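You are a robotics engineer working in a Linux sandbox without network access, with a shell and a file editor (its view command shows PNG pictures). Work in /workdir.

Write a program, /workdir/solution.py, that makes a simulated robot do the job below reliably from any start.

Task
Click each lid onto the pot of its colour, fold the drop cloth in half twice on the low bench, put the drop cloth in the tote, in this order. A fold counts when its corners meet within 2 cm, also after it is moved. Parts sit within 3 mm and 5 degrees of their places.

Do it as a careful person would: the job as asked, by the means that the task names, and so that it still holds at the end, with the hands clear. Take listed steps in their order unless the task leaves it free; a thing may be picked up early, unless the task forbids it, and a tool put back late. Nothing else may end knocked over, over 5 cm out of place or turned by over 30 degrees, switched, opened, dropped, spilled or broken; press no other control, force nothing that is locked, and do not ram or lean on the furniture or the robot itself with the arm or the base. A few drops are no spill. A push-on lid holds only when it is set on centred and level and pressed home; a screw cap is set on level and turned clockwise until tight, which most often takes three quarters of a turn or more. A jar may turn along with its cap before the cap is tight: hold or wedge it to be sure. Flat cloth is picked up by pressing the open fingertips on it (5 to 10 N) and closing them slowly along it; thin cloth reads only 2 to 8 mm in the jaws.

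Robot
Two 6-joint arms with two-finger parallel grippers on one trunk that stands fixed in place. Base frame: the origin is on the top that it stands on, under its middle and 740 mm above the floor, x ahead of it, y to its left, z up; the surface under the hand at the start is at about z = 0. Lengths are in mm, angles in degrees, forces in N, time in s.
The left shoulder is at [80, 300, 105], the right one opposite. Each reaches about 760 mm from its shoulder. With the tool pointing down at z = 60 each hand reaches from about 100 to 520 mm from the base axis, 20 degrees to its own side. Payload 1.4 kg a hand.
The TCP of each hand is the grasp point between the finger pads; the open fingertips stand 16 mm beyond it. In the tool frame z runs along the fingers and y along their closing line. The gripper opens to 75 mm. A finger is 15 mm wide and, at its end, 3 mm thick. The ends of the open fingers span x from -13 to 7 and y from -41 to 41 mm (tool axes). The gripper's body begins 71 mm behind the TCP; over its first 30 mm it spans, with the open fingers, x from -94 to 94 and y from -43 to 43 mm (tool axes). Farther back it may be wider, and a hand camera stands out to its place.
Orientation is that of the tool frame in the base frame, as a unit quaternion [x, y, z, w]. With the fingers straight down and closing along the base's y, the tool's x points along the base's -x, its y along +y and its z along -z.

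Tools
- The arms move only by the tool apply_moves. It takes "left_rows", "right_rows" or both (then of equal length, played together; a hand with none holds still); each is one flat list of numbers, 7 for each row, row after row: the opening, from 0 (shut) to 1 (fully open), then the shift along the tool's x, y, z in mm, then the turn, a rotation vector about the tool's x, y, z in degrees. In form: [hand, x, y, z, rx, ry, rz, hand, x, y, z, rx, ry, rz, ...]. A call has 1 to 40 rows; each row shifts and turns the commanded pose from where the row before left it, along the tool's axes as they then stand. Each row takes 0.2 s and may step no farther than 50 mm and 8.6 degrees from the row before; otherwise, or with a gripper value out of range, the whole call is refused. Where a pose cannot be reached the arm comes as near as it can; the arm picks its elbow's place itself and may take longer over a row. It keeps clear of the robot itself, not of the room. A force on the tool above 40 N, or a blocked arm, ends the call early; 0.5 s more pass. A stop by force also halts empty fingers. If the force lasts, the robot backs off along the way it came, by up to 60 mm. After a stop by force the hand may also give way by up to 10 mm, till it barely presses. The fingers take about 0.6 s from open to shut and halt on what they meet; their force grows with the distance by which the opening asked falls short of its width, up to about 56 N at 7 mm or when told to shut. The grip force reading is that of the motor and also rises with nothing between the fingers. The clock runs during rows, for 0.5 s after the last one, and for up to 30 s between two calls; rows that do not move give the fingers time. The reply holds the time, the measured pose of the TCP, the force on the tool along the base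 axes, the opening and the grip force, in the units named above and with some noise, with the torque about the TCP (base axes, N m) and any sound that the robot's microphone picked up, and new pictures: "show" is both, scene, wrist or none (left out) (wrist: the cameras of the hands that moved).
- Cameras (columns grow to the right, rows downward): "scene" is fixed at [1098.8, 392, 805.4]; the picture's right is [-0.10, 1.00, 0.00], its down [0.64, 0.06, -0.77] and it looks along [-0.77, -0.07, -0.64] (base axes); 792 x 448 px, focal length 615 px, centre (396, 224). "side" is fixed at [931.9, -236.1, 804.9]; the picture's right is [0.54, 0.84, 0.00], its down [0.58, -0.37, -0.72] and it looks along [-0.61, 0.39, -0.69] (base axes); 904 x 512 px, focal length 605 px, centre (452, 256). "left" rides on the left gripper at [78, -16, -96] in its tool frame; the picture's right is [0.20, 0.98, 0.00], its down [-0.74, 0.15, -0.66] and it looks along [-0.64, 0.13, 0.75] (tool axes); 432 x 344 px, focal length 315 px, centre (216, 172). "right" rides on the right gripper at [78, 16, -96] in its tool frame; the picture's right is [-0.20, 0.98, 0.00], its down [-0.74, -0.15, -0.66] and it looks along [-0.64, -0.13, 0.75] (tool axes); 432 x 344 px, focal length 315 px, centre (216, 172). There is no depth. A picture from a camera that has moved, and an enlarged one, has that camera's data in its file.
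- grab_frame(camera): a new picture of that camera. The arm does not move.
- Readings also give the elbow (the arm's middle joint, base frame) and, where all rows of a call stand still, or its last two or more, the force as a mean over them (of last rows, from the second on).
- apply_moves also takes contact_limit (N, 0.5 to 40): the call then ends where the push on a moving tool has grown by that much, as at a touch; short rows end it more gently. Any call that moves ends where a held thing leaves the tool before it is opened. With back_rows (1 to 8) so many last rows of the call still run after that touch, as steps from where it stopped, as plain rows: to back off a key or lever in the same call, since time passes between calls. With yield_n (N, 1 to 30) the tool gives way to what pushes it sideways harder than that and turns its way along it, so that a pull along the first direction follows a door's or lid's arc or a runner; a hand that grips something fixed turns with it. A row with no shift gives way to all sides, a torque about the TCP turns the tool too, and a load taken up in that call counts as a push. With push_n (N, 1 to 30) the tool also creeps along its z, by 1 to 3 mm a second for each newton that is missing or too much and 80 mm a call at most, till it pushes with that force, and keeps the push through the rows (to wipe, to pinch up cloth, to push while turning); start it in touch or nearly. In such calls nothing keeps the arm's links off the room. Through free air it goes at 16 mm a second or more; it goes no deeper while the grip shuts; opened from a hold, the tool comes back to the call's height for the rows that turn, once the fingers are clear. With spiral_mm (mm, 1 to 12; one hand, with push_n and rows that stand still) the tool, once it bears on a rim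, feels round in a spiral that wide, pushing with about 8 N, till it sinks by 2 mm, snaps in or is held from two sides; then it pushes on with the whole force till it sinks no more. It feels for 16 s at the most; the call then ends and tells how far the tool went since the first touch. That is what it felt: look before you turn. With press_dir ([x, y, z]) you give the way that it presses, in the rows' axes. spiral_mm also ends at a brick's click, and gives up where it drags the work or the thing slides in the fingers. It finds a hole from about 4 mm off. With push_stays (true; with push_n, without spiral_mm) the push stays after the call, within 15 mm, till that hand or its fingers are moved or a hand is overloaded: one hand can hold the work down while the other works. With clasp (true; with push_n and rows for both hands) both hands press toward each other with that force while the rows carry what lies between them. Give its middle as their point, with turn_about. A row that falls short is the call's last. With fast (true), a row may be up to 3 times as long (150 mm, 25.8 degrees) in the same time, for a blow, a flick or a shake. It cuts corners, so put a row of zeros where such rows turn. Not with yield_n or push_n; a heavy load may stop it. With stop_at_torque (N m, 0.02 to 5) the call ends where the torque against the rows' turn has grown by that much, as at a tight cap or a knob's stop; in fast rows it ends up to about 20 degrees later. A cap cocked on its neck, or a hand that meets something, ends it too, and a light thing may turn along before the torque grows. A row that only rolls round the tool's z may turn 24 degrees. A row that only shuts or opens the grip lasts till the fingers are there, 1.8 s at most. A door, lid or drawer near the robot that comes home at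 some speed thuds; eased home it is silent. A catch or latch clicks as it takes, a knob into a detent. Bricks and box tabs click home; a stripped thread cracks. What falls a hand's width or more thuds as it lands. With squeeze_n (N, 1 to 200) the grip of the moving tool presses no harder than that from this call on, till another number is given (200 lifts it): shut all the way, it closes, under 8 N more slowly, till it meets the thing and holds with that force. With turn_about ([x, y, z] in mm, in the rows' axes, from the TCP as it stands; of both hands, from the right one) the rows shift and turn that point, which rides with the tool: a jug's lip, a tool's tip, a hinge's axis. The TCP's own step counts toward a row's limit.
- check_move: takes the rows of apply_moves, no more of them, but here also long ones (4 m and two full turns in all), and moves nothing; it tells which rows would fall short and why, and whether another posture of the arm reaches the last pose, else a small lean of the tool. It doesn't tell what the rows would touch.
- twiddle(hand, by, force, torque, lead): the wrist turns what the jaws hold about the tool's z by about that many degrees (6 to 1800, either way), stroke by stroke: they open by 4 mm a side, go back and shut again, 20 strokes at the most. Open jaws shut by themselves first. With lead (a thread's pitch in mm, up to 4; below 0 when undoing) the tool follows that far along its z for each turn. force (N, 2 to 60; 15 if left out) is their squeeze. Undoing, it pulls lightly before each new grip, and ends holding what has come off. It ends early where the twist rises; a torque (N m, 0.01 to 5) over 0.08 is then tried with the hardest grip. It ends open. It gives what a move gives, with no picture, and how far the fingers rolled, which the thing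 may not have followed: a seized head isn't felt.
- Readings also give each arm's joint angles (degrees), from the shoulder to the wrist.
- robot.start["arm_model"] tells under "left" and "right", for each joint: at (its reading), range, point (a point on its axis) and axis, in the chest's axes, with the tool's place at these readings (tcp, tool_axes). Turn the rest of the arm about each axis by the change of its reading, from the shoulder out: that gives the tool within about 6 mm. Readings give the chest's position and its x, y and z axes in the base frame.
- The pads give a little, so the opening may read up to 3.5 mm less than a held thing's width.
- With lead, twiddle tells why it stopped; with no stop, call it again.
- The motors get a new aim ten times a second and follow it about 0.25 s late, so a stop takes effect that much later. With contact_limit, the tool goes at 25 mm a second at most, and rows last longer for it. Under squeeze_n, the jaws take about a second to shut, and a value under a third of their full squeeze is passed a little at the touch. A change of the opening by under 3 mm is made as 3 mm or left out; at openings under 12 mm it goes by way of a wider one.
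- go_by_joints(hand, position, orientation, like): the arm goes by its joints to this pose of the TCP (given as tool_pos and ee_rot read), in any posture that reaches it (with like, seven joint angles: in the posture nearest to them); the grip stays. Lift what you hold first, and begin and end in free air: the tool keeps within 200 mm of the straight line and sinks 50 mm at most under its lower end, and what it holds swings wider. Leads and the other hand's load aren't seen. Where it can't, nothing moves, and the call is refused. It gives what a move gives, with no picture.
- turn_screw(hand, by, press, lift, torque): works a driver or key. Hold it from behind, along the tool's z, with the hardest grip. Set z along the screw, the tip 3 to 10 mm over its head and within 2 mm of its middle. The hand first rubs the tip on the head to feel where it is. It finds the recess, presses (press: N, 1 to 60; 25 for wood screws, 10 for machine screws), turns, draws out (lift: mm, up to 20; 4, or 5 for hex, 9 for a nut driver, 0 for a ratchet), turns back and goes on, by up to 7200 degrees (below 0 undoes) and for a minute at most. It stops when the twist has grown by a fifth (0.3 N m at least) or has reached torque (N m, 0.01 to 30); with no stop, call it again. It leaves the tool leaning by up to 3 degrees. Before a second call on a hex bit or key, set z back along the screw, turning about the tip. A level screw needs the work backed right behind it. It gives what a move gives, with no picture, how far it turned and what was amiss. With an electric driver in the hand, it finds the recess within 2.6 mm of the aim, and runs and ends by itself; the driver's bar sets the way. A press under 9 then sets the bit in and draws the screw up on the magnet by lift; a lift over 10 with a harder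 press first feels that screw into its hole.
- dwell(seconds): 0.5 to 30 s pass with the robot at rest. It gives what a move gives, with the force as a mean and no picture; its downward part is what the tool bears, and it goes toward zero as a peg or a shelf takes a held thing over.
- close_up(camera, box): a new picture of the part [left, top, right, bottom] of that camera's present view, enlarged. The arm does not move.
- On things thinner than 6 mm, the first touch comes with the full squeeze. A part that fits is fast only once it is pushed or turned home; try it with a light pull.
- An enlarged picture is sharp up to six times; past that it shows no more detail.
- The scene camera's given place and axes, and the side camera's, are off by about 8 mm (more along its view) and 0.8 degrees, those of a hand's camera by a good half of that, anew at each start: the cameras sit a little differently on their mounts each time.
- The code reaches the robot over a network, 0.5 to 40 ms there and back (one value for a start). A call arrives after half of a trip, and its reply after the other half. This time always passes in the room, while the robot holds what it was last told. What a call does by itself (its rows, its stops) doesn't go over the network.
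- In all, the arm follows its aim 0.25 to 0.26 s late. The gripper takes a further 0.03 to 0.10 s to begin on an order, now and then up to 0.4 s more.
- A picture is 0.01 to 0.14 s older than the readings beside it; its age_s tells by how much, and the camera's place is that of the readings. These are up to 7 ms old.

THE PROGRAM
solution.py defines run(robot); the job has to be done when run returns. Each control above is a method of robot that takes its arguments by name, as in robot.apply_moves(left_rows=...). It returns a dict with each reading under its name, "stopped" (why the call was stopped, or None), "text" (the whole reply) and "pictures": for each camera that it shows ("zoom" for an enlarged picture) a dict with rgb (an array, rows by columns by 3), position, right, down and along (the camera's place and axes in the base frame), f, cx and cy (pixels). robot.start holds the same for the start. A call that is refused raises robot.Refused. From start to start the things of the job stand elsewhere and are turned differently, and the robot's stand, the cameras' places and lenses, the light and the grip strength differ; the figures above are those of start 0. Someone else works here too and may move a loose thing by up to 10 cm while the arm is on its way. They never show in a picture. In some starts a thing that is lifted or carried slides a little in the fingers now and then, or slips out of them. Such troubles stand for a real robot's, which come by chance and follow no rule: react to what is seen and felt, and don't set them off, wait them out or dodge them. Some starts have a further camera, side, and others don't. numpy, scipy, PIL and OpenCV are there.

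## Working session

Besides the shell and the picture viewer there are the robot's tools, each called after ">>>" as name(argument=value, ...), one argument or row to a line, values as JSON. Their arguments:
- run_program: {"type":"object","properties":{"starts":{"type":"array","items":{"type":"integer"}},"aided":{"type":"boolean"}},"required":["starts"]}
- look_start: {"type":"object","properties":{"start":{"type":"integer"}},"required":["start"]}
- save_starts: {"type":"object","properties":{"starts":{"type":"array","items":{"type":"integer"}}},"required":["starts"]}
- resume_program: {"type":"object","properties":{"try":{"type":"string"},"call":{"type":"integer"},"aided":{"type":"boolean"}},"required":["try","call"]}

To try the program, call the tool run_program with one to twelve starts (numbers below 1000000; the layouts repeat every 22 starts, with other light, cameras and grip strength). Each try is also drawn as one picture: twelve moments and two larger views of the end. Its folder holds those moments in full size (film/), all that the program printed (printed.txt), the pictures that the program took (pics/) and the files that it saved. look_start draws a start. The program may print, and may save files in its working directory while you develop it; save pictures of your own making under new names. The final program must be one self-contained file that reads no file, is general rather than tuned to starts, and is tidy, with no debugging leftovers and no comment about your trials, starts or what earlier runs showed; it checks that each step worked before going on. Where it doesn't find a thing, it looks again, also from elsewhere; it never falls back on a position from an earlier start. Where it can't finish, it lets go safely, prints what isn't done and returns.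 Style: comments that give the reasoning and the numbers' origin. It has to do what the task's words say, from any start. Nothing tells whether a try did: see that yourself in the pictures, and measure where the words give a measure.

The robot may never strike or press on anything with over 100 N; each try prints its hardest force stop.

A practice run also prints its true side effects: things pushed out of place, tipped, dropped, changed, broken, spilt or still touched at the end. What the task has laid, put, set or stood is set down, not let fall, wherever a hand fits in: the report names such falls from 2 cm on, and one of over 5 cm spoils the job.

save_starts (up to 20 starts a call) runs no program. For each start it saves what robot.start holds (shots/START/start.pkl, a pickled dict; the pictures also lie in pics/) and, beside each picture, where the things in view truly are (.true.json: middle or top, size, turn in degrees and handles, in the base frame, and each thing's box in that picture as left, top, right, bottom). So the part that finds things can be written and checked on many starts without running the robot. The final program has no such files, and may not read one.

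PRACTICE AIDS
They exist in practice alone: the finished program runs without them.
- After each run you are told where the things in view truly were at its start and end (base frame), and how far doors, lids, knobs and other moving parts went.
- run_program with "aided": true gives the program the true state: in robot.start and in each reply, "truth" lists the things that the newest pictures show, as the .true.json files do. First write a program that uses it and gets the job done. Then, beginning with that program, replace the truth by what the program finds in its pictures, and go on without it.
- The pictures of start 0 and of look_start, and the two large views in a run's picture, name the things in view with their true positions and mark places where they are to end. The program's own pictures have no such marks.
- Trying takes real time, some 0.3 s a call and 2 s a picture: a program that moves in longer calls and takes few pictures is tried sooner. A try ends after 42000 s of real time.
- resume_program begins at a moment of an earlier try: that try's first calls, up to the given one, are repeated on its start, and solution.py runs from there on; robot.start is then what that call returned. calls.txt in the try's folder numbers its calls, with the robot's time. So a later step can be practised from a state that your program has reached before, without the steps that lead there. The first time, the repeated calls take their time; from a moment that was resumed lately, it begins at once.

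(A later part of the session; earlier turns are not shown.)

```bash
cd /workdir; sed -i "s/T\[kind,'keeper '+ty(k),'taker '+ty(t)\]/T[(kind,'keeper '+ty(k)[0],'taker '+ty(t)[0],'near' if (taker=='r')==(int(d.split('start')[1])%22 in (1,2,5,6,8,10,14,20)) else 'far')]/" dev/tr.py; python3 dev/tr.py 85; sh dev/r.sh 117_start72 148 169 230;  sh dev/r.sh 117_start76 149 192 230; sh dev/r.sh 117_start80 297 320 230; sh dev/r.sh 117_start86 271 297 230
```

```text
('flap', 'keeper N', 'taker N', 'far') 64 ok 56 other corner 0 trouble 8
('flap', 'keeper N', 'taker N', 'near') 56 ok 47 other corner 5 trouble 4
('flap', 'keeper N', 'taker r', 'far') 68 ok 46 other corner 2 trouble 20
('flap', 'keeper N', 'taker r', 'near') 45 ok 39 other corner 1 trouble 5
('flap', 'keeper r', 'taker N', 'far') 19 ok 11 other corner 4 trouble 4
('flap', 'keeper r', 'taker N', 'near') 63 ok 37 other corner 12 trouble 14
('flap', 'keeper r', 'taker r', 'far') 9 ok 2 other corner 2 trouble 5
('flap', 'keeper r', 'taker r', 'near') 33 ok 22 other corner 9 trouble 2
('lower', 'keeper N', 'taker N', 'far') 21 ok 15 other corner 0 trouble 6
('lower', 'keeper N', 'taker N', 'near') 68 ok 51 other corner 3 trouble 14
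('lower', 'keeper N', 'taker r', 'far') 3 ok 0 other corner 1 trouble 2
('lower', 'keeper N', 'taker r', 'near') 1 ok 0 other corner 0 trouble 1
('lower', 'keeper r', 'taker N', 'far') 12 ok 5 other corner 1 trouble 6
('lower', 'keeper r', 'taker N', 'near') 56 ok 38 other corner 5 trouble 13
('lower', 'keeper r', 'taker r', 'near') 2 ok 0 other corner 1 trouble 1
148: ## span 337 t=286 [[374,3,531],[377,-290,530],[503,-306,66],[423,35,57]] sides [293 481 350 477] [('l',0,12,1.6,'N'),('r',1,7,1.0,'F')]
148: frame [270 -28.5 0 ] -40.00 cost 5.25
153: ## flaps t=300 [[630,-33,110],[487,-209,58],[294,1,1],[420,259,6]] sides [232 290 287 374] [('l',0,8,1.6,'N'),('r',1,9,1.0,'F')]
158: corners right [250.8 -12.4 0 ] []
161: corners right [376.3 -26.3 0 ] []
164: corners right [ 199.3 -112.8 0 ] []
167: corners right [233.2 67.6 0 ] []
168: corners right [ 181 -227.9 0 ] []
168: TROUBLE no corner of the cloth lies flat 
149: ## span 306 t=279 [[370,1,511],[396,-262,521],[530,-203,99],[317,-12,155]] sides [264 446 291 360] [('l',0,22,2.2,'N'),('r',1,7,1.7,'F')]
149: frame [290 -47.9 0 ] -40.00 cost 5.25
154: ## flaps t=292 [[611,6,59],[504,-230,54],[283,-39,1],[502,136,5]] sides [259 296 280 178] [('l',0,12,2.4,'N'),('r',1,2,1.7,'F')]
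159: corners right [270.8 -31.8 0 ] [([284.3 -35.5] in 9 angle 88 straight 1.00 hems [3 3.])]
162: close [([281.7 -37.8] in 8  1.00 hems [3 3.])]
162: pinch right ([281.7 -37.8] in 8  1.00 hems [3 3.]) yaw -61.39 lean 5.00
165: pressed [-2.8 -3.1 1.9] [-1.7,-0.5,11.2] level 1.16
167: shut [297.1 -34.1 3.9] 0.00 44.50
172: close [([273.9 -46.2] in 11 angle 86 straight 1.00 hems [3 3.])]
172: pinch right ([273.9 -46.2] in 11 angle 86 straight 1.00 hems [3 3.]) yaw -62.49 lean 5.00
175: pressed [-1.9 -1.9 1.9] [-0.6,-0.2,11.0] level 1.40
177: shut [289.9 -40.6 3.7] 0.00 1.20
182: corners right [396.3 -45.7 0 ] []
185: corners right [ 219.3 -132.1 0 ] [([278.9 -42.5] in 14  0.82 hems [3 2.9])]
188: corners right [253.2 48.3 0 ] [([278.3 -43.1] in 13 angle 93 straight 1.00 hems [3 3.])]
191: corners right [ 201 -247.3 0 ] []
191: TROUBLE no corner of the cloth lies flat 
297: ## span 326 t=559 [[370,-14,544],[368,-260,532],[371,-298,50],[500,-15,95]] sides [246 483 314 467] [('l',0,9,1.4,'F'),('r',1,28,1.7,'N')]
297: frame [350 10.9 0 ] 20.00 cost 6.60
302: ## flaps t=572 [[619,87,64],[616,-211,69],[378,-315,1],[315,13,1]] sides [298 268 333 319] [('l',0,9,1.4,'F'),('r',1,21,1.7,'N')]
307: corners left [326.5 2.3 0 ] [([311.9 22.7] in -51 angle 112 straight 0.43 hems [0 1.5])]
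310: corners left [449.1 -27.6 0 ] []
313: corners left [312.4 114.2 0 ] [([309.5 21.7] in -48 angle 105 straight 0.07 hems [0 0.1])]
316: corners left [282.5 -66.9 0 ] []
319: corners left [334.6 228.7 0 ] []
319: TROUBLE no corner of the cloth lies flat 
271: ## span 344 t=515 [[533,45,92],[514,-264,52],[382,-312,521],[368,4,546]] sides [312 489 317 484] [('l',3,7,1.6,'N'),('r',2,7,1.0,'F')]
271: frame [270 5.9 0 ] -40.00 cost 5.25
276: ## flaps t=528 [[464,255,5],[256,68,3],[491,-171,48],[622,4,76]] sides [279 338 220 304] [('l',3,17,1.4,'N'),('r',2,8,1.0,'F')]
281: corners right [250.8 21.9 0 ] [([228.1 86.2] in 15 angle 94 straight 0.96 hems [2 0.5])]
284: corners right [376.3 8.1 0 ] []
287: corners right [199.3 -78.4 0 ] []
290: corners right [233.2 102 0 ] [([226.9 85 ] in 16 angle 94 straight 1.00 hems [2.7 0.1])]
293: close [([231.5 107.8] in 7 angle 109 straight 0.93 hems [1.4 0.6])]
296: corners right [ 181 -193.6 0 ] []
296: TROUBLE no corner of the cloth lies flat 
```

```bash
cd /workdir; python3 build.py exp/util.py; cp bak/solution_plain_119.py solution.py; cd dev; cat > fl.py <<'E'
from kept import *
ims=[]
for a in sys.argv[1:]:
    r,st,c=a.split(':');S=shots(r+'_start'+st);c=int(c)
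    F=[s for s in S if not s.hand and abs(s.call-c)<=1]
    for s in F[:1]:
        ims.append(label(cv2.resize(s.rgb,(508,287)).copy(),s.name))
    H=[s for s in S if s.hand and s.call>c][:3]
    for s in H: ims.append(label(cv2.resize(s.rgb,(360,287)).copy(),s.name))
rows=[np.hstack(ims[i:i+4]) for i in range(0,len(ims),4)]
cv2.imwrite('/workdir/view/a.png',np.vstack(rows)[...,::-1])
E
python3 fl.py 117:72:153 117:76:154 117:80:302 117:86:276 117:80:391
```

```text
(no output)
```

View /workdir/view/a.png

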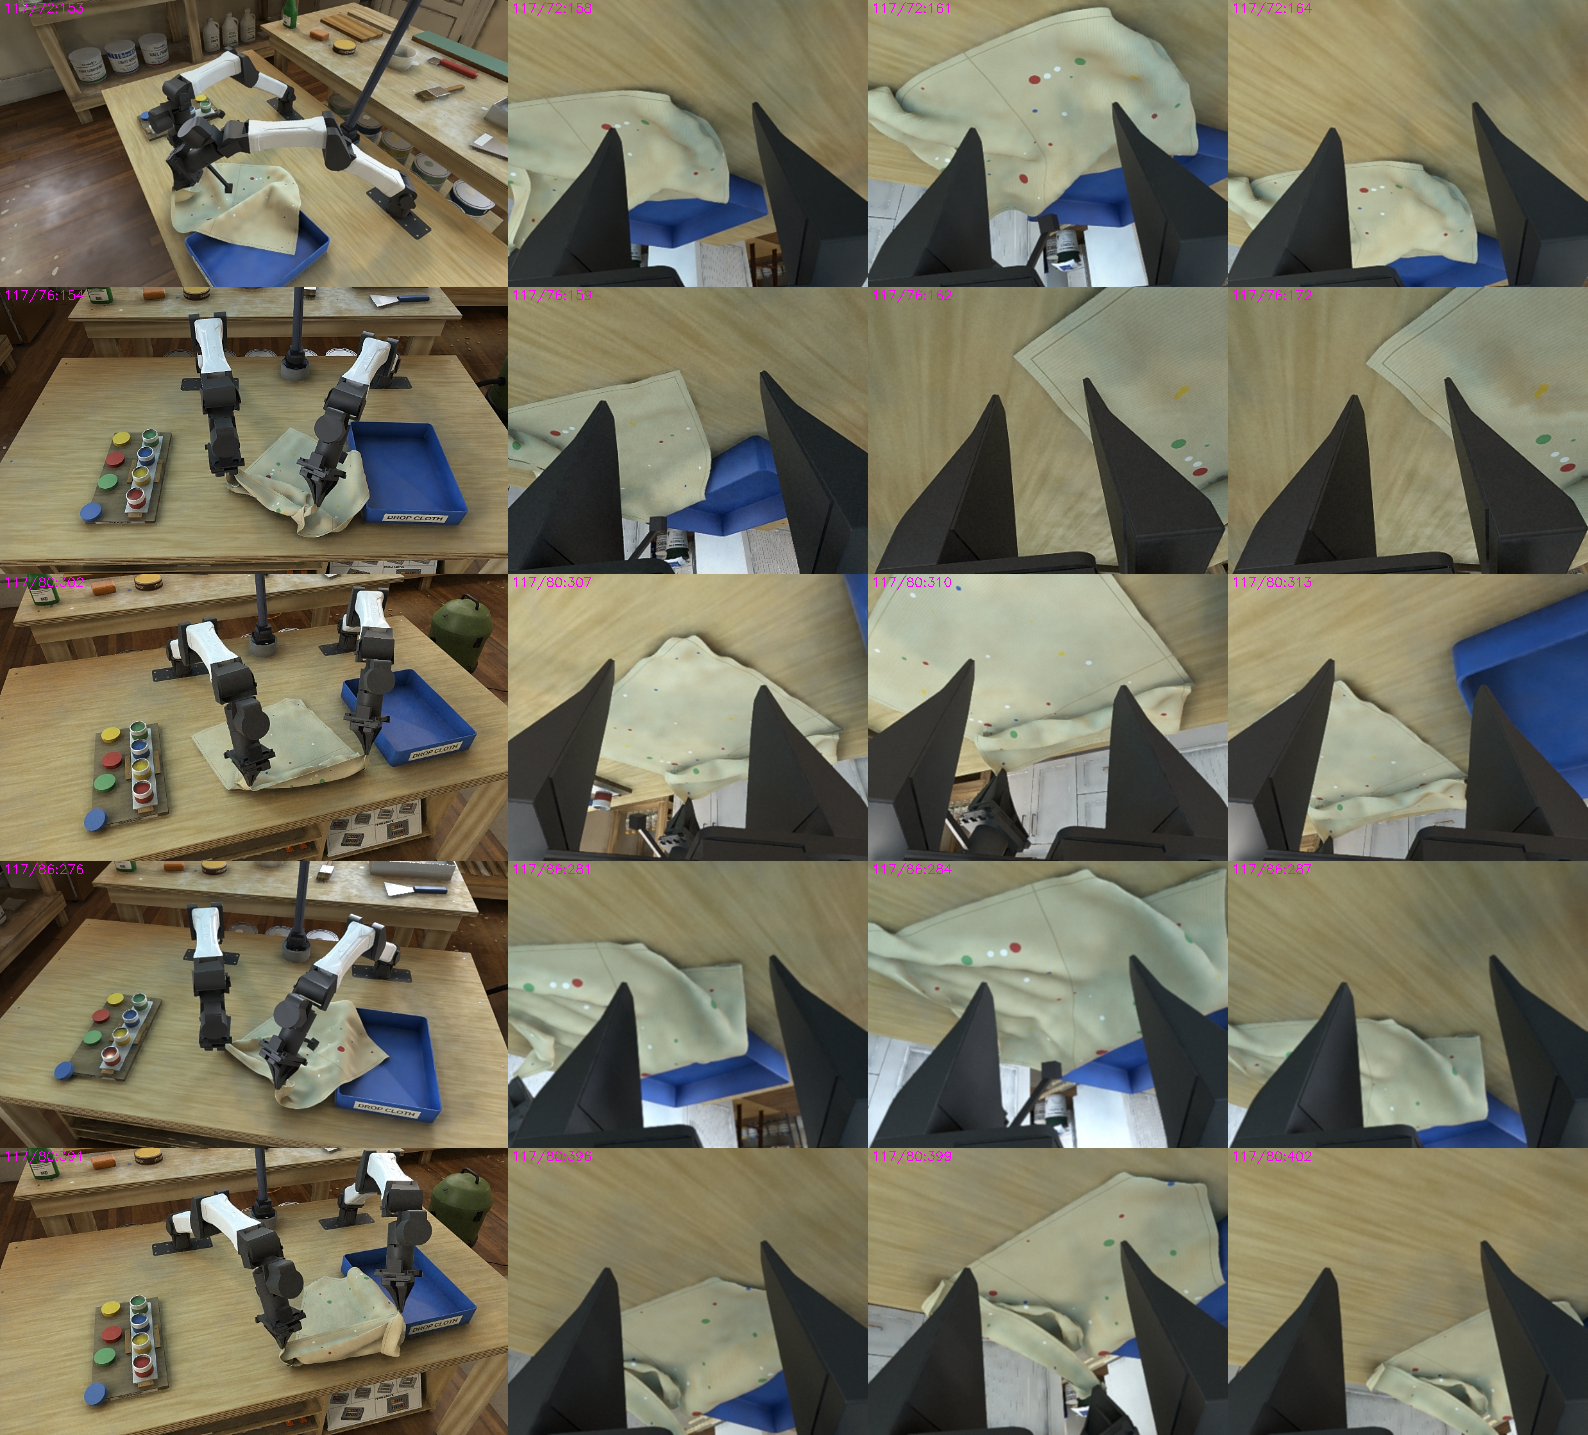

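```bash
cd /workdir; grep -h "tote" runs/117_start72/notes.txt | head -3 | cut -c1-200; cat > dev/tr2.py <<'E'
import glob,re,sys,collections,numpy as np
sys.path.insert(0,'/workdir/dev')
from lib import *
R=[]
num=lambda s:[float(x) for x in re.findall(r'-?\d+\.?\d*',s)]
for d in sorted(glob.glob('/workdir/runs/*_start*')):
    n=int(d.split('/')[-1][:3])
    if n<85: continue
    try: L=open(d+'/notes.txt').read().split('\n')
    except: continue
    B=int(d.split('start')[1])%22 in (1,2,5,6,8,10,14,20)
    prev=None;taker=None;fl=False;tote=None
    for l in L:
        if re.match(r'\d+: tote \[',l): v=num(l.split(':')[1]);tote=(np.array(v[:3]),v[3])
        m=re.match(r'(\d+): ## span (\d+) t=(\d+) .*(\[\(.*\)\])',l)
        if ': frame ' in l and prev and not fl: fr=num(l.split(':')[1])
        if ': corners ' in l and prev and fl and not taker: taker=l.split()[2][0]
        if '## flaps' in l: fl=True;call=l.split(':')[0]
        if m or 'TROUBLE' in l:
            if m: H={h[0]:h for h in eval(m.group(4).replace('np.float64',''))};sp=int(m.group(2))
            if prev and fl and taker and prev[0]<380 and tote:
                near=(taker=='r')==B;way=-1 if near else 1
                f=Frames(np.array(fr[:3]),fr[3]*DEG,-1 if B else 1)
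                ds=[box_distance(f(a,way*(prev[0]-15)),tote[0],tote[1]*DEG,np.r_[Tote.HALF,999]) for a in (-90,0,80)]
                k=prev[1]['l' if taker=='r' else 'r']
                R.append((near,B,int(min(ds)),fr[3],fr[4],k[4],k[3],bool(m) and sp>400 and H[taker][4]=='F',d[14:]+':'+call))
            prev=(sp,H) if m else None;taker=None;fl=False
for r in sorted(R):
    if not r[0] or r[1]: print(r)
E
python3 dev/tr2.py | cut -c1-120 | head -90
```

```text
8: tote 0.72 [490.2 196.8  -0. ]
52: tote 0.83 [496.8 197.4   0. ]
650: tote 0.85 [496.1 202.6   0. ]
```

```bash
cd /workdir; grep -n "HALF" src/*.py | grep -v HALF_LONG | head -4 | cut -c1-160; ls shots | head -30 | tr '\n' ' '; python3 - <<'E'
import json,glob
for s in range(22):
    f=glob.glob('/workdir/shots/%d/pics/*scene*.true.json'%s) or glob.glob('/workdir/shots/%d/*scene*.true.json'%s)
    if not f: continue
    T=json.load(open(f[0]));T=T if isinstance(T,list) else T.get('things',T)
    print(s,[(t['name'][:5],[round(x) for x in (t.get('middle') or t.get('top'))[:2]],t.get('turn') or t.get('turn_deg')) for t in T if t['name'] in('tote','paint pot board')])
E
```

```text
src/c_sight.py:214:    HALF, HEIGHT, WALL, FLOOR = np.array([155.0, 120]), 60.0, 6.0, 4.0
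src/c_sight.py:221:            wall, length = self.HALF[k % 2], self.HALF[1 - k % 2]
src/c_sight.py:231:        inside = np.c_[np.c_[x, y] * (cls.HALF - 12), 0 * x + cls.HEIGHT]
src/c_sight.py:232:        outside = np.c_[np.c_[x, y] * (cls.HALF + 12), 0 * x][edge]
0 1 10 11 12 13 14 15 16 17 18 19 2 20 21 22 23 24 25 26 27 28 29 3 30 31 32 33 34 35 Traceback (most recent call last):
  File "<stdin>", line 6, in <module>
TypeError: 'NoneType' object is not subscriptable
```

```bash
cd /workdir; python3 - <<'E'
import json,glob,pickle
out={}
for s in range(22):
    f=glob.glob('/workdir/shots/%d/pics/*scene*.true.json'%s)
    T=json.load(open(f[0]));T=T if isinstance(T,list) else T.get('things',T)
    t=[t for t in T if t['name']=='tote'][0]
    if s==0: print(t)
    p=[v for k,v in t.items() if ('top' in k or 'middle' in k or 'pos' in k) and isinstance(v,list)][0];y=[v for k,v in t.items() if 'turn' in k or 'yaw' in k][0]
    out[s]=(p,y);print(s,p,y,end=' | ')
pickle.dump(out,open('/workdir/dev/totes.pkl','wb'))
E
sed -i "s|prev=None;taker=None;fl=False;tote=None|prev=None;taker=None;fl=False;import pickle;tote=pickle.load(open('/workdir/dev/totes.pkl','rb'))[int(d.split('start')[1])%22];tote=(np.array(tote[0]),tote[1])|" dev/tr2.py; python3 dev/tr2.py | cut -c1-120 | head -100
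```

```text
{'name': 'tote', 'top': [348.0, 734.0, 4.0], 'size': [228.0, 298.0], 'yaw': 92.0}
0 [348.0, 734.0, 4.0] 92.0 | 1 [486.0, 257.0, 4.0] 76.0 | 2 [467.0, 241.0, 4.0] 88.0 | 3 [373.0, 594.0, 4.0] 106.0 | 4 [398.0, 597.0, 4.0] 105.0 | 5 [507.0, 243.0, 4.0] 88.0 | 6 [498.0, 195.0, 4.0] 97.0 | 7 [346.0, 700.0, 4.0] 80.0 | 8 [492.0, 191.0, 4.0] 97.0 | 9 [365.0, 694.0, 4.0] 95.0 | 10 [480.0, 238.0, 4.0] 87.0 | 11 [390.0, 640.0, 4.0] 82.0 | 12 [399.0, 645.0, 4.0] 72.0 | 13 [460.0, 671.0, 4.0] 97.0 | 14 [470.0, 280.0, 4.0] 91.0 | 15 [416.0, 680.0, 4.0] 79.0 | 16 [407.0, 605.0, 4.0] 104.0 | 17 [380.0, 607.0, 4.0] 80.0 | 18 [326.0, 707.0, 4.0] 87.0 | 19 [400.0, 551.0, 4.0] 109.0 | 20 [460.0, 272.0, 4.0] 88.0 | 21 [347.0, 678.0, 4.0] 86.0 | (False, False, 1, -20.0, 3.74, 'N', 1.8, False, '103_start3:804')
(False, False, 3, -20.0, 6.7, 'N', 1.2, True, '117_start70:266')
(False, False, 5, -20.0, 3.74, 'N', 1.8, False, '103_start3:738')
(False, False, 5, -20.0, 10.31, 'N', 1.5, True, '104_start17:519')
(False, False, 6, -10.0, 14.84, 'N', 2.3, False, '103_start21:857')
(False, False, 8, -20.0, 7.32, 'N', 1.8, True, '116_start63:221')
(False, False, 31, -30.0, 11.01, 'N', 1.9, True, '117_start83:834')
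(False, False, 33, -20.0, 3.94, 'N', 2.1, False, '103_start3:679')
(False, False, 62, -40.0, 6.65, 'r', 2.4, True, '116_start63:1036')
(False, False, 63, -20.0, 11.57, 'N', 2.0, True, '116_start57:875')
(False, False, 64, -10.0, 8.79, 'r', 3.6, False, '104_start40:800')
(False, False, 71, -20.0, 15.48, 'N', 2.2, False, '116_start59:769')
(False, False, 79, -40.0, 23.52, 'N', 1.8, False, '104_start0:978')
(False, False, 81, -40.0, 6.63, 'N', 1.8, True, '116_start55:1021')
(False, False, 84, -40.0, 18.02, 'r', 2.7, False, '104_start21:986')
(False, False, 85, -20.0, 6.5, 'N', 1.7, True, '104_start34:402')
(False, False, 87, -40.0, 17.69, 'r', 2.9, False, '117_start75:213')
(False, False, 91, -40.0, 6.7, 'N', 1.9, True, '104_start34:964')
(False, False, 108, -10.0, 9.86, 'N', 1.7, True, '116_start51:222')
(False, False, 112, -40.0, 16.79, 'r', 3.4, False, '117_start75:905')
(False, False, 112, -10.0, 10.03, 'N', 1.7, True, '116_start51:793')
(False, False, 115, -40.0, 6.18, 'N', 1.9, False, '104_start34:730')
(False, False, 128, -20.0, 10.99, 'r', 3.1, False, '104_start29:924')
(False, False, 135, -30.0, 11.28, 'r', 3.5, True, '116_start57:1088')
(False, False, 136, -40.0, 21.63, 'r', 1.8, False, '117_start66:303')
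(False, True, 180, 40.0, 9.25, 'r', 2.9, True, '104_start8:476')
(False, True, 189, 40.0, 9.25, 'r', 2.6, True, '117_start72:268')
(False, True, 217, 40.0, 9.25, 'N', 1.4, False, '116_start52:1122')
(False, True, 232, 40.0, 9.25, 'N', 1.6, True, '104_start8:1036')
(False, True, 323, 20.0, 7.84, 'N', 1.7, True, '117_start76:263')
(False, True, 329, 20.0, 7.75, 'r', 2.6, True, '104_start27:394')
(False, True, 346, 20.0, 7.14, 'r', 3.6, False, '117_start86:365')
(False, True, 357, 10.0, 7.81, 'N', 2.0, True, '104_start32:570')
(False, True, 364, 20.0, 7.15, 'N', 2.2, True, '104_start24:383')
(False, True, 379, 20.0, 6.6, 'N', 1.7, False, '117_start80:302')
(False, True, 385, 10.0, 7.41, 'N', 1.5, True, '085_start10:758')
(True, True, -119, -20.0, 5.25, 'N', 2.0, False, '116_start49:1197')
(True, True, -118, -20.0, 5.25, 'N', 2.0, False, '116_start49:1165')
(True, True, -110, -40.0, 5.25, 'N', 1.5, False, '085_start10:219')
(True, True, -110, -20.0, 5.25, 'N', 1.3, True, '116_start50:157')
(True, True, -106, -30.0, 5.25, 'N', 1.6, True, '116_start50:1162')
(True, True, -105, -20.0, 5.25, 'N', 2.0, False, '117_start80:391')
(True, True, -105, -20.0, 5.25, 'r', 2.3, True, '116_start52:1211')
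(True, True, -101, -40.0, 5.25, 'N', 1.6, False, '117_start72:153')
(True, True, -100, -30.0, 5.25, 'r', 2.7, True, '085_start10:448')
(True, True, -99, -30.0, 5.25, 'N', 2.2, True, '116_start50:815')
(True, True, -98, -40.0, 5.25, 'N', 1.6, False, '117_start86:276')
(True, True, -98, -40.0, 5.25, 'r', 2.4, False, '116_start49:784')
(True, True, -97, -20.0, 5.25, 'N', 1.6, True, '116_start52:506')
(True, True, -94, -30.0, 5.25, 'r', 2.0, True, '104_start32:741')
(True, True, -92, -40.0, 5.25, 'N', 1.6, False, '116_start50:668')
(True, True, -91, -40.0, 5.25, 'N', 2.2, False, '117_start76:154')
(True, True, -91, -30.0, 5.25, 'r', 1.9, False, '104_start24:292')
(True, True, -90, -30.0, 5.25, 'N', 1.6, True, '085_start5:515')
(True, True, -90, -20.0, 5.25, 'N', 1.5, True, '085_start10:310')
(True, True, -89, -30.0, 5.25, 'r', 3.6, False, '085_start14:151')
(True, True, -88, -20.0, 5.25, 'N', 1.7, True, '117_start67:156')
(True, True, -86, -20.0, 5.25, 'r', 8.0, False, '085_start6:603')
(True, True, -85, -30.0, 5.25, 'N', 1.5, False, '104_start8:320')
(True, True, -85, -30.0, 5.25, 'N', 2.5, False, '104_start8:859')
(True, True, -84, -20.0, 5.25, 'N', 1.6, True, '116_start52:153')
(True, True, -79, -40.0, 5.25, 'r', 2.6, True, '117_start72:1013')
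(True, True, -70, -30.0, 5.25, 'N', 2.1, False, '104_start27:958')
(True, True, -69, -20.0, 5.25, 'N', 2.6, True, '117_start72:885')
(True, True, -66, -10.0, 5.25, 'N', 1.5, True, '104_start20:809')
(True, True, -63, -30.0, 5.25, 'r', 2.9, False, '116_start52:1034')
(True, True, -63, -20.0, 5.25, 'r', 3.9, True, '085_start1:156')
(True, True, -58, -20.0, 5.25, 'N', 1.6, True, '085_start5:251')
(True, True, -56, -40.0, 5.25, 'r', 2.0, False, '117_start80:230')
(True, True, -56, -40.0, 5.25, 'r', 3.0, True, '116_start46:777')
(True, True, -55, -30.0, 5.25, 'r', 2.7, True, '117_start80:554')
(True, True, -54, -40.0, 5.25, 'r', 3.1, False, '117_start80:959')
(True, True, -54, -30.0, 5.25, 'r', 3.0, True, '104_start20:333')
(True, True, -54, -20.0, 5.25, 'N', 1.9, True, '104_start20:458')
(True, True, -48, -20.0, 5.25, 'N', 1.6, False, '085_start5:160')
(True, True, -41, -30.0, 5.25, 'N', 1.7, True, '117_start80:673')
(True, True, -41, -10.0, 5.25, 'r', 3.3, False, '117_start67:562')
(True, True, -38, -20.0, 5.25, 'r', 2.6, True, '117_start76:779')
(True, True, -37, -30.0, 5.25, 'r', 2.6, False, '116_start49:756')
(True, True, -35, -30.0, 5.25, 'r', 2.5, False, '085_start6:276')
(True, True, -31, -30.0, 5.25, 'N', 3.8, True, '104_start32:865')
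(True, True, -30, -40.0, 5.25, 'r', 2.8, True, '104_start24:925')
(True, True, -30, -30.0, 5.25, 'N', 2.3, True, '117_start86:552')
(True, True, -29, -20.0, 5.25, 'r', 3.0, True, '117_start86:158')
(True, True, -20, -40.0, 5.25, 'r', 2.3, True, '116_start46:239')
(True, True, -10, -30.0, 5.25, 'r', 2.2, True, '085_start14:266')
(True, True, -4, -30.0, 5.25, 'r', 4.8, True, '116_start49:229')
(True, True, 0, -40.0, 5.25, 'r', 3.9, False, '117_start86:889')
(True, True, 3, -40.0, 5.25, 'r', 2.8, False, '116_start49:980')
(True, True, 7, -30.0, 5.25, 'r', 2.8, False, '116_start49:953')
(True, True, 9, -30.0, 5.25, 'r', 3.3, True, '117_start67:688')
```

```bash
cd /workdir; for a in "66 222 225" "72 196 199" "82 201 204" "80 478 482"; do set -- $a; awk -F: -v a=$2 -v b=$3 '$1>=a && $1<=b' runs/117_start$1/notes.txt | cut -c1-330; echo; done; grep -n "def send" -A48 src/b_motion.py | cut -c1-150
```

```text
222:    ! 414.60 stopped in row 7 (left hand): the held thing left the tool; the commanded pose is now the measured one ['stopped in row 7 (left hand): the held thing left the tool; the commanded pose is now the measured one']
224: TROUBLE the cloth was not carried through: stopped in row 7 (left hand): the held thing left the tool; the commanded pose is now the measured one 

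196:    ! 378.30 stopped in row 13 (right hand): the held thing left the tool; the commanded pose is now the measured one ['stopped in row 13 (right hand): the held thing left the tool; the commanded pose is now the measured one']
198: TROUBLE the cloth was not carried through: stopped in row 13 (right hand): the held thing left the tool; the commanded pose is now the measured one 

201:    ! 389.40 stopped in row 14 (right hand): the held thing left the tool; the commanded pose is now the measured one ['stopped in row 14 (right hand): the held thing left the tool; the commanded pose is now the measured one']
203: TROUBLE the cloth was not carried through: stopped in row 14 (right hand): the held thing left the tool; the commanded pose is now the measured one 

478: shake right [0, 109]
479: carry {'right': array([215. ,  31.5, 562.5])} gap 346 clear [27]
480:    ! 933.10 None ['right hand out of reach, approached as far as the arm can: row 2 (row 2: joint 6 at its end (1 is at the shoulder); short by 7.0 mm and 3.0 degrees)']
481: TROUBLE the cloth was not carried through: out of reach 

96:    def send(self, aims, grips=None, **options):
97-        """Takes each arm's aims, one a row. False if the robot stopped on the way."""
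98-        count = len(next(iter(aims.values())))
99-        poses = {arm: arm.forward(np.vstack([arm.aim, aims[arm]])) for arm in aims}
100-        rows = {arm: [] for arm in aims}
101-        stride = 3 if options.get("fast") else 1
102-        for k in range(count):
103-            steps = {arm: (p[k + 1] - p[k], to_rotvec(r[k].T @ r[k + 1]))
104-                     for arm, (p, r) in poses.items()}
105-            parts = int(max(max(norm(shift) / ROW_SHIFT, norm(rotvec) / ROW_TURN)
106-                            for shift, rotvec in steps.values()) / stride) + 1
107-            for arm, (shift, rotvec) in steps.items():
108-                if grips and arm in grips:
109-                    arm.grip = float(np.clip(grips[arm][k], 0, 1))
110-                for i in range(parts):
111-                    axes = poses[arm][1][k] @ from_rotvec(rotvec * i / parts)
112-                    rows[arm].append([arm.grip, *(shift @ axes / parts), *(rotvec / parts / DEG)])
113-        for first in range(0, len(next(iter(rows.values()))), 40):
114-            try:
115-                self.take(self.robot.apply_moves(**options, **{
116-                    arm.name + "_rows": np.round(rows[arm][first:first + 40], 4).ravel().tolist()
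117-                    for arm in rows}))
118-                short = "out of reach" in self.reply["text"]
119-                self.stop = self.reply["stopped"] or ("out of reach" if short else None)
120-            except self.robot.Refused as refusal:
121-                self.stop = str(refusal)
122-                note('refused', refusal)
123-            if self.stop:
124-                for arm in aims:
125-                    self.reset_aim(arm)
126-                return False
127-        for arm in aims:
128-            arm.aim = np.array(aims[arm][-1])
129-        return True
130-
131-    def reset_aim(self, arm):
132-        """After a stop the robot's own aim is unknown. Going to where the hand is sets it."""
133-        try:
134-            self.take(self.robot.go_by_joints(
135-                hand=arm.name, position=self.reply[arm.name + "_tool_pos"],
136-                orientation=self.reply[arm.name + "_ee_rot"]))
137-        except self.robot.Refused:
138-            pass
139-        arm.aim, arm.lead = arm.reading.copy(), np.zeros(6)
140-        arm.push, arm.wound = np.zeros(3), np.zeros(6)
141-
142-    def take(self, reply):
143-        self.reply = reply
144-        self.sounds += " ".join(line for line in reply["text"].split("\n") if "heard" in line)
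```

```bash
cd /workdir; sh dev/r.sh 117_start82 170 203 200; grep -E "^20[01]: carry" runs/117_start82/notes.txt | cut -c1-250;  sh dev/r.sh 117_start72 170 197 200; sed -n 1,95p src/b_motion.py | cut -c1-150;  sed -n 142,312p src/b_motion.py | cut -c1-150
```

```text
170: ## span 590 t=329 [[385,-45,543],[413,128,301],[385,492,535],[255,293,308]] sides [298 433 328 431] [('l',2,7,1.8,'F'),('r',0,5,1.6,'N')]
170: frame [390 8.1 0 ] 0.00 cost 11.16
175: ## flaps t=342 [[595,-276,108],[489,-156,58],[519,253,82],[382,-19,1]] sides [167 410 315 350] [('l',2,15,1.8,'F'),('r',0,2,1.6,'N')]
180: corners right [365 8.1 0 ] [([381.2 -17 ] in 19 angle 92 straight 1.00 hems [3 3.])]
183: close [([380.1 -17.7] in 20 angle 91 straight 1.00 hems [3 3.])]
183: pinch right ([380.1 -17.7] in 20 angle 91 straight 1.00 hems [3 3.]) yaw -61.04 lean 5.00
187: pressed [-0.6 -2.7 -1.8] [-1.3,0.0,6.9] level 1.25
189: shut [396.6 -11.8 1 ] 1.60 55.90
190: # shut right tip [17.4 0.1 0.2] o 1.60 {3: [18,-2,0]}
190: landed [ -9.9 -25.9] True
191: shake left [109,110]
191: shake right [109,109]
197: shake left [109,110]
197: shake right [109,109]
200: ## span 326 t=386 [[480,-31,79],[421,317,69],[371,285,535],[380,12,526]] sides [353 469 273 460] [('l',2,8,1.8,'F'),('r',3,24,1.6,'F')]
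201: ! 389.40 stopped in row 14 (right hand): the held thing left the tool; the commanded pose is now the measured one ['stopped in row 14 (right hand): the held thing left the tool; the commanded pos
203: TROUBLE the cloth was not carried through: stopped in row 14 (right hand): the held thing left the tool; the commanded pose is now the measured one 
200: carry {'right': array([161.3, 162.5, 499. ]), 'left': array([340.2, 418. , 499. ])} gap 107 clear [23, 128]
170: ## trouble t=323 [[630,-35,110],[499,-229,28],[294,1,1],[420,258,6]] sides [248 309 286 375] [('l',0,8,1.6,'N')]
170: frame [300 -8.5 0 ] 10.00 cost 32.74
170: frame [ 250 -128.5 0 ] 45.00 cost 3.22
172: shake left [109,65]
182: tail [ 250 -128.5 0 ] ([ 135.5 -192.2] in 62  1.00 hems [3 3.]) ahead -126.04 length 582.49
185: close [([ 138.1 -191.9] in 62 angle 92 straight 1.00 hems [3 3.])]
185: pinch right ([ 138.1 -191.9] in 62 angle 92 straight 1.00 hems [3 3.]) yaw -8.43 lean 5.00
190: pressed [-0.6 -0.7 1 ] [-0.5,-1.0,6.8] level -0.12
192: shut [ 144.7 -177.3 2.6] 1.60 55.10
193: # shut right tip [15.9 0.8 1.7] o 1.60 {2: [19,-4,1]}
195: ## tail 450 t=375 [[413,48,352],[479,-29,21],[151,-177,2],[354,-16,1]] sides [346 360 259 361] [('l',0,9,1.6,'N'),('r',2,6,1.6,'N')]
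196: ! 378.30 stopped in row 13 (right hand): the held thing left the tool; the commanded pose is now the measured one ['stopped in row 13 (right hand): the held thing left the tool; the commanded pos


# ----------------------------------------------------------------------------
# Moving the arms
# ----------------------------------------------------------------------------

ROW_SHIFT, ROW_TURN = 49.0, 8.4 * DEG  # just under what apply_moves allows


def joint_line(q0, q1):
    steps = int(np.abs(q1 - q0).max() / (1.5 * DEG)) + 2
    return np.linspace(q0, q1, steps)


def pose_line(pose0, pose1, steps=None):
    """Places and tool axes on the straight way between two poses."""
    (p0, r0), (p1, r1) = pose0, pose1
    rotvec = to_rotvec(r0.T @ r1)
    steps = steps or int(max(norm(p1 - p0) / 5, norm(rotvec) / (1.5 * DEG))) + 2
    t = np.linspace(0, 1, steps)[:, None]
    return p0 + (p1 - p0) * t, r0 @ from_rotvec(rotvec * t)


def box_distance(points, centre, yaw, half):
    local = np.abs((points - centre) @ turn(2, yaw)) - half
    return norm(np.maximum(local, 0)) + np.minimum(local.max(-1), 0)


def post_distance(points, centre, radius, top):
    """Distance to an upright cylinder that stands on the bench."""
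    out = norm(points[..., :2] - centre[:2]) - radius
    up = points[..., 2] - top
    return np.hypot(np.maximum(out, 0), np.maximum(up, 0)) + np.minimum(np.maximum(out, up), 0)


class Mover:
    """Plays paths of true joint angles, and knows what the arms may run into."""

    def __init__(self, robot):
        self.robot = robot
        self.reply = robot.start
        self.left, self.right = Arm("left", robot.start), Arm("right", robot.start)
        self.arms = (self.left, self.right)
        self.things, self.cloth = [], []  # each has a method distance(points)
        self.sounds = ""
        self.stop = None  # why the last move was cut short

    def other(self, arm):
        return self.right if arm is self.left else self.left

    # -- clearance ------------------------------------------------------------

    def clearance(self, arm, q, opening=None, ignore=(), touch=0.0):
        """The arm's least gap to the things, the bench and the robot's fixed parts. The
        fingertips' gap to the bench counts as wider by touch."""
        q = np.nan_to_num(q)
        centres, radii = arm.bulk(q, opening)
        gap = centres[..., 2] + touch * (radii < 6)
        for thing in self.things + self.cloth:
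            if thing not in ignore:
                gap = np.minimum(gap, thing.distance(centres))
        # The trunk is a post on a foot. A higher bench with bottles stands behind it. The
        # radii include the 25 mm or so by which check_move keeps off the robot's own parts.
        origin = np.zeros(3)
        gap = np.minimum(gap, post_distance(centres, origin, 85, 115))
        gap = np.minimum(gap, post_distance(centres, origin, 50, 1500))
        gap = np.minimum(gap, centres[..., 0] + 140)
        gap = np.minimum(gap, post_distance(centres, self.other(arm).base, 75, 170))
        own = post_distance(centres[..., LINK_SPHERES:, :], arm.base, 78, 170)
        upper = norm(centres[..., LINK_SPHERES:, None, :] - centres[..., None, 1:4, :])
        own = np.minimum(own, upper.min(-1) - 62)
        # The two spheres at the shoulder never leave the arm's own foot.
        return np.minimum((gap - radii)[..., 2:].min(-1), (own - radii[LINK_SPHERES:]).min(-1))

    def gap_between(self, arm, q, q_other=None):
        """The least gap between this arm at q and the other one."""
        other = self.other(arm)
        a, ra = arm.bulk(np.nan_to_num(q))
        b, rb = other.bulk(other.q if q_other is None else np.nan_to_num(q_other))
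        outer = np.flatnonzero((ra > 8) | (ra < 2))  # the fingers' middles add nothing here
        gaps = [(norm(a[..., [k], :] - b[..., outer, :]) - rb[outer]).min(-1) - ra[k] for k in outer]
        return np.min(gaps, 0) - 30  # the robot refuses to bring its arms nearer

    def is_free(self, arm, q, gap=15.0, **options):
        q = np.asarray(q)
        free = np.atleast_1d(arm.room_in_joints(q) > 2.5 * DEG)
        q = np.atleast_2d(q)
        if free.any():
            free[free] = self.clearance(arm, q[free], **options) > gap
        if free.any():
            free[free] = self.gap_between(arm, q[free]) > 15
        return free

    # -- playing rows ---------------------------------------------------------

    def take(self, reply):
        self.reply = reply
        self.sounds += " ".join(line for line in reply["text"].split("\n") if "heard" in line)
        for arm in self.arms:
            arm.read(reply)

    def follow(self, paths, speed=180.0, rest=0, ease=(2, 3)):
        """Plays paths of true joint angles (of equal length) together, at this speed of
        the TCP in mm/s, easing in and out over so many rows."""
        cost = 0
        for arm, path in paths.items():
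            if arm.room_in_joints(path).min() < min(arm.room_in_joints(arm.q), 0) - 0.5 * DEG:
                raise Trouble(f"the {arm.name} arm cannot reach")
            place, tool = arm.forward(path)
            angle = norm(to_rotvec(np.swapaxes(tool[:-1], 1, 2) @ tool[1:]))
            angle = np.maximum(angle, np.abs(np.diff(path, axis=0)).max(1) / 1.5)
            cost = np.maximum(cost, np.maximum(norm(np.diff(place, axis=0)) / (0.2 * speed),
                                               angle / (DEG * np.clip(speed / 25, 3, 7.5))))
        cost = np.r_[0, np.cumsum(cost + 1e-9)]
        rows = np.arange(1, int(cost[-1] + sum(ease) / 2) + 1)
        pace = np.minimum(1, np.minimum(rows / ease[0], rows[::-1] / ease[1]))
        marks = np.cumsum(pace) / pace.sum() * cost[-1]
        marks = np.r_[marks, [marks[-1]] * rest]
        return self.send({arm: self.aims_for(arm, np.stack([np.interp(marks, cost, j) for j in path.T], 1))
                          for arm, path in paths.items()})

    @staticmethod
    def aims_for(arm, path):
        """The motors' aims for these true joint angles. Each joint's leads by its friction."""
        wanted = arm.read_angles(path)
        trail = arm.friction(wanted)
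        trail[:, 0] += BACKLASH
        now = arm.reading - [arm.slack, 0, 0, 0, 0, 0]
        # What friction and pressing do not explain of the present lag is sag; it holds nearby.
        sag = np.clip(arm.aim - arm.reading - arm.lead - arm.wound, -1.5 * DEG, 1.5 * DEG)
        leads = []
        for step, most in zip(np.diff(np.vstack([now, wanted]), axis=0), trail):
            # The lead builds up over the first half degree of a joint's travel.
            arm.lead = np.clip(arm.lead + 4 * step, -most, most)
            arm.slack = np.clip(arm.slack + 4 * step[0], -BACKLASH, BACKLASH)
            leads.append(arm.lead)
        fade = np.exp(-norm(wanted - now) / (40 * DEG))[:, None]
        arm.wound = arm.winding(path[-1])
        return np.clip(wanted + leads + sag * fade + arm.winding(path), arm.low, arm.high)

    def wait(self, arm, rows=2):
        return self.send({arm: [arm.aim] * rows})

    def set_jaws(self, openings, rows=1):
        """Brings the jaws of these arms to these widths in so many rows."""
        grips = {arm: np.linspace(arm.grip, width / JAW, rows + 1)[1:]
                 for arm, width in openings.items()}
        return self.send({arm: [arm.aim] * rows for arm in openings}, grips)

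    def straight(self, arm, place, tool=None, speed=120.0, rest=0):
        pose = arm.pose
        line = pose_line(pose, (place, pose[1] if tool is None else tool))
        return self.follow({arm: arm.inverse(*line)}, speed, rest)

    def nudge(self, arm, shift):
        """A small, exact shift of the fingertips by the three big joints. A joint that turns
        back must first wind its spring through the friction; that is done in parts, so that
        it does not overshoot."""
        step = np.linalg.solve(arm.jacobian(arm.q, arm.tip)[:, :3], shift)
        step[np.abs(step) < 0.04 * DEG] = 0
        way, most = np.sign(step), arm.friction(arm.q)[:3] + [BACKLASH, 0, 0]
        wound = way * arm.lead[:3] / most
        lead = np.where(way == 0, arm.lead[:3], way * most * np.clip(wound + 0.25, 0.25, 1))
        start, before = arm.aim, arm.reading
        aim = start + np.r_[0.9 * step + lead - arm.lead[:3], 0, 0, 0]
        played = self.send({arm: [start + (aim - start) * t for t in (0.5, 0.85, 1, 1)]})
        moved = (arm.reading - before)[:3]
        slack = np.clip(arm.slack + moved[0], -BACKLASH, BACKLASH)
        moved[0] -= slack - arm.slack
        arm.slack = slack
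        arm.lead[:3] = np.where(way * moved > 0.05 * DEG, way * most,
                                np.clip(lead + 0.9 * step, -most, most))
        return played

    def settle(self, arm, tip, tolerance=1.5, tries=4):
        for _ in range(tries):
            error = tip - arm.tip
            pushing = norm(self.reply[arm.name + "_force"]) > 12
            if norm(error) < tolerance or pushing or not self.nudge(arm, error):
                break

    def bear(self, arm, force, rows=3):
        """Winds the joints' springs so that the fingertips push with just this force. A
        plain shift of the soft arm into the work would also drag it sideways."""
        rest, arm.push = arm.aim - arm.wound, force
        arm.wound = arm.winding(arm.q)
        return self.send({arm: np.linspace(arm.aim, rest + arm.wound, rows + 1)[1:]})

    # -- free travel ----------------------------------------------------------

    def among(self, cloth, move):
        """Makes a free move that also keeps off the cloth."""
        self.cloth = cloth
        try:
            return move()
        finally:
            self.cloth = []

    def route(self, arm, goal):
        """A clear path to the goal: the straight one in the joints, or over postures
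        with the hand raised and drawn in."""
        start = arm.q
        if arm.room_in_joints(goal) < 0:
            return None

        def wide_enough(gaps, way):
            """25 mm, or near an end of the way as much as is there."""
            ends = np.minimum(gaps[0] + 0.1 * way, max(gaps[-1], 4) + 0.1 * (way[-1] - way))
            return np.all(gaps > np.minimum(25, ends - 4))

        def raised(q, shoulder, elbow):
            pitch = min(-8 * DEG, q[1:4].sum() - (shoulder + elbow) * DEG)
            return np.r_[q[0], shoulder * DEG, elbow * DEG, pitch, 0.5 * q[4], q[5]]

        def lifted(q, by):
            return q - np.array([0, by, by, -by / 2, 0, 0]) * DEG

        options = [[]]
        for by in (6, 12, 20):
            options += [[lifted((start + goal) / 2, by)], [lifted(start, by), lifted(goal, by)]]
        for posture in ((0, -15), (-20, 0), (-35, 15)):
            high = [raised(start, *posture), raised(goal, *posture)]
            options += [high, [lifted(start, 8), *high, lifted(goal, 8)]]
        for vias in options:
            stops = [start, *(np.clip(via, *arm.ends(6 * DEG)) for via in vias), goal]
            path = np.vstack([joint_line(a, b) for a, b in zip(stops, stops[1:])])
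            way = np.r_[0, np.cumsum(norm(np.diff(arm.forward(path)[0], axis=0)))]
            # A hand that starts within the cloth must keep its gap to hard things all the same.
            if (wide_enough(self.clearance(arm, path), way)
                    and wide_enough(self.clearance(arm, path, ignore=self.cloth), way)
                    and wide_enough(self.gap_between(arm, path), way)):
                return path
        return None

    def travel(self, arm, goal, speed=240.0, rest=0):
        for _ in range(2):
            path = self.route(arm, goal)
            if path is None:
                raise Trouble(f"no clear way for the {arm.name} arm")
            if self.follow({arm: path}, speed, rest):
                return
        raise Trouble(f"the {arm.name} arm was stopped: {self.stop}")

    def slide(self, arm, place, shift, force, swings=(0,), ignore=(), cloth=(), twist=0.0):
        """The fingertips press on what lies there, and slide and turn it. False if they cannot get there."""
        yaw, lean, swing = grid(np.arange(0, 360, 10), np.arange(-10, 41, 5), swings)
        tips = np.linspace(place, place + shift, 9)
        tools = turn(2, np.linspace(0, twist, 9)) @ tool_axes(yaw * DEG, lean * DEG, swing * DEG)[:, None]
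        low, high = (arm.for_tip(tips + up * UP, tools) for up in (0, 40))
        room = np.minimum(arm.room_in_joints(low), arm.room_in_joints(high)).min(1)
        cost = shortfall(room / DEG, 20, 4) / 2 + np.hypot(lean, swing) / 4
        cost[np.abs(np.diff(low, axis=1)).max((1, 2)) > 1] = np.inf  # the wrist would flip on the way
        order = np.argsort(cost)[:300]
        cost = cost[order] + shortfall(self.clearance(arm, low[order], None, ignore, 30).min(1), 35, 8) / 3
        best = order[cost.argmin()]
        note('slide', shift, 'cost', cost.min(), yaw[best], lean[best], swing[best])
        if np.isinf(cost.min()):
            return False
        self.among(list(cloth), lambda: self.travel(arm, high[best, 0]))
        self.follow({arm: joint_line(arm.q, low[best, 0])}, 60, rest=1)
        self.bear(arm, force * (0.3 * unit(shift) - UP))  # with that the bench holds back
        self.follow({arm: low[best]}, 100, rest=1)
        note('slid', arm.tip - tips[-1], self.reply[arm.name + '_force'])
        self.bear(arm, 0 * UP, 2)
        self.dip(arm, -50)
        return True
```

```bash
cd /workdir; python3 - <<'E'
import glob,os,collections
R=collections.defaultdict(list)
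for d in sorted(glob.glob('runs/*_start*')):
    try:
        L=open(d+'/calls.txt').read().strip().split('\n');t=float(L[-1].split()[1])
    except Exception as e: continue
    b=os.popen('stat -c %W '+d).read().strip()
    R[d[5:8]].append((t,int(b),os.path.getmtime(d+'/calls.txt'),len(L)))
for k,v in R.items():
    t=max(x[0] for x in v)
    if t>700 and int(k)>80: print(k,len(v),'sim',int(t),'real',int(max(x[2] for x in v)-min(x[1] for x in v)),'calls',max(x[3] for x in v))
E
```

```text
081 1 sim 1079 real -1798924328 calls 671
082 1 sim 1109 real -1798924337 calls 697
083 1 sim 1159 real -1798924337 calls 739
085 12 sim 1520 real -1798924364 calls 963
089 1 sim 889 real -1798931880 calls 566
091 1 sim 723 real -1798933998 calls 467
092 1 sim 795 real -1798935251 calls 492
096 1 sim 747 real -1798937644 calls 497
097 1 sim 721 real -1798938826 calls 471
098 1 sim 755 real -1798941326 calls 485
099 1 sim 830 real -1798942412 calls 519
103 9 sim 1904 real -1798944351 calls 1051
104 12 sim 1801 real -1798952225 calls 1129
107 1 sim 1010 real -1798960697 calls 703
108 1 sim 943 real -1798962268 calls 618
110 1 sim 943 real -1798964958 calls 628
112 1 sim 1203 real -1798966875 calls 779
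114 1 sim 862 real -1798970672 calls 521
116 12 sim 2306 real -1798973522 calls 1412
117 12 sim 1954 real -1798984921 calls 1156
```

```bash
cd /workdir; for r in 103_start3 117_start76 104_start8; do ls -l --time-style=full-iso runs/$r | cut -c24- | head -12; stat -c '%w | %z' runs/$r runs/$r/notes.txt runs/$r/calls.txt; done; grep -n "time\|real" dev/devtools.py | cut -c1-200; tail -3 runs/117_start76/printed.txt | cut -c1-200
```

```text
t     24943 1970-01-01 00:00:00.000000000 +0000 calls.txt
t      4096 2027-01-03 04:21:13.063738312 +0000 film
t   1461359 1970-01-01 00:00:00.000000000 +0000 film.png
t 198988328 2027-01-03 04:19:33.387615997 +0000 kept.pkl
t   4923648 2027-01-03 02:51:39.171979648 +0000 lids.pkl
t   4924502 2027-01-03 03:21:57.429339728 +0000 nipped.pkl
t     54864 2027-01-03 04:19:51.379741981 +0000 notes.txt
t   4924390 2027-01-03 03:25:42.497250981 +0000 once.pkl
t     20480 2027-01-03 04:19:33.359742790 +0000 pics
t       132 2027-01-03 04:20:06.771741289 +0000 printed.txt
t   3784024 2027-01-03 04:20:06.771741289 +0000 replies.pkl
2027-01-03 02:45:52.039995237 +0000 | 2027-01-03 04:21:13.155738308 +0000
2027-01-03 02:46:02.967994746 +0000 | 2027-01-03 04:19:51.379741981 +0000
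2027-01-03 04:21:13.063738312 +0000 | 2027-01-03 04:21:13.063738312 +0000

t     27433 1970-01-01 00:00:00.000000000 +0000 calls.txt
t      4096 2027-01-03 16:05:41.717840074 +0000 film
t   1530140 1970-01-01 00:00:00.000000000 +0000 film.png
t   4478490 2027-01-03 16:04:39.941842849 +0000 in.pkl
t 271980296 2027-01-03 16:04:53.525842239 +0000 kept.pkl
t   4477287 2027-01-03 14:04:32.594166522 +0000 lids.pkl
t   4925083 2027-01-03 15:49:21.353884101 +0000 nipped.pkl
t     86742 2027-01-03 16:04:53.564754666 +0000 notes.txt
t   4478452 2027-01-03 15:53:04.425874083 +0000 once.pkl
t     32768 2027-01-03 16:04:53.474951182 +0000 pics
t       307 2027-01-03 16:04:39.941842849 +0000 printed.txt
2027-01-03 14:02:02.882173246 +0000 | 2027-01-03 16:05:41.817840070 +0000
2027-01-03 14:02:20.662172447 +0000 | 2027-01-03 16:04:53.564754666 +0000
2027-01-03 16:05:41.721840074 +0000 | 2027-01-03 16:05:41.721840074 +0000

t     26280 1970-01-01 00:00:00.000000000 +0000 calls.txt
t      4096 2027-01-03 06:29:18.751393157 +0000 film
t   1558196 1970-01-01 00:00:00.000000000 +0000 film.png
t 189452314 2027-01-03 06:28:06.391396406 +0000 kept.pkl
t   4923681 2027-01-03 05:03:20.292835668 +0000 lids.pkl
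t   4924415 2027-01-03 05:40:39.169780596 +0000 nipped.pkl
t     62914 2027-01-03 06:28:18.960370622 +0000 notes.txt
t   4924233 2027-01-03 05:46:25.247010473 +0000 once.pkl
t     20480 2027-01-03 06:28:06.382016709 +0000 pics
t       132 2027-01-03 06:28:25.863395532 +0000 printed.txt
t   3960631 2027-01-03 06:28:25.863150159 +0000 replies.pkl
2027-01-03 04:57:07.459641561 +0000 | 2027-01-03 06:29:18.855393152 +0000
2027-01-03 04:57:18.023641086 +0000 | 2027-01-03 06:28:18.960370622 +0000
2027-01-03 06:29:18.751393157 +0000 | 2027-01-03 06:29:18.751393157 +0000
1:import pickle, time, traceback, sys, os
saved once after own call 960
saved twice after own call 1037
saved in after own call 1116
```

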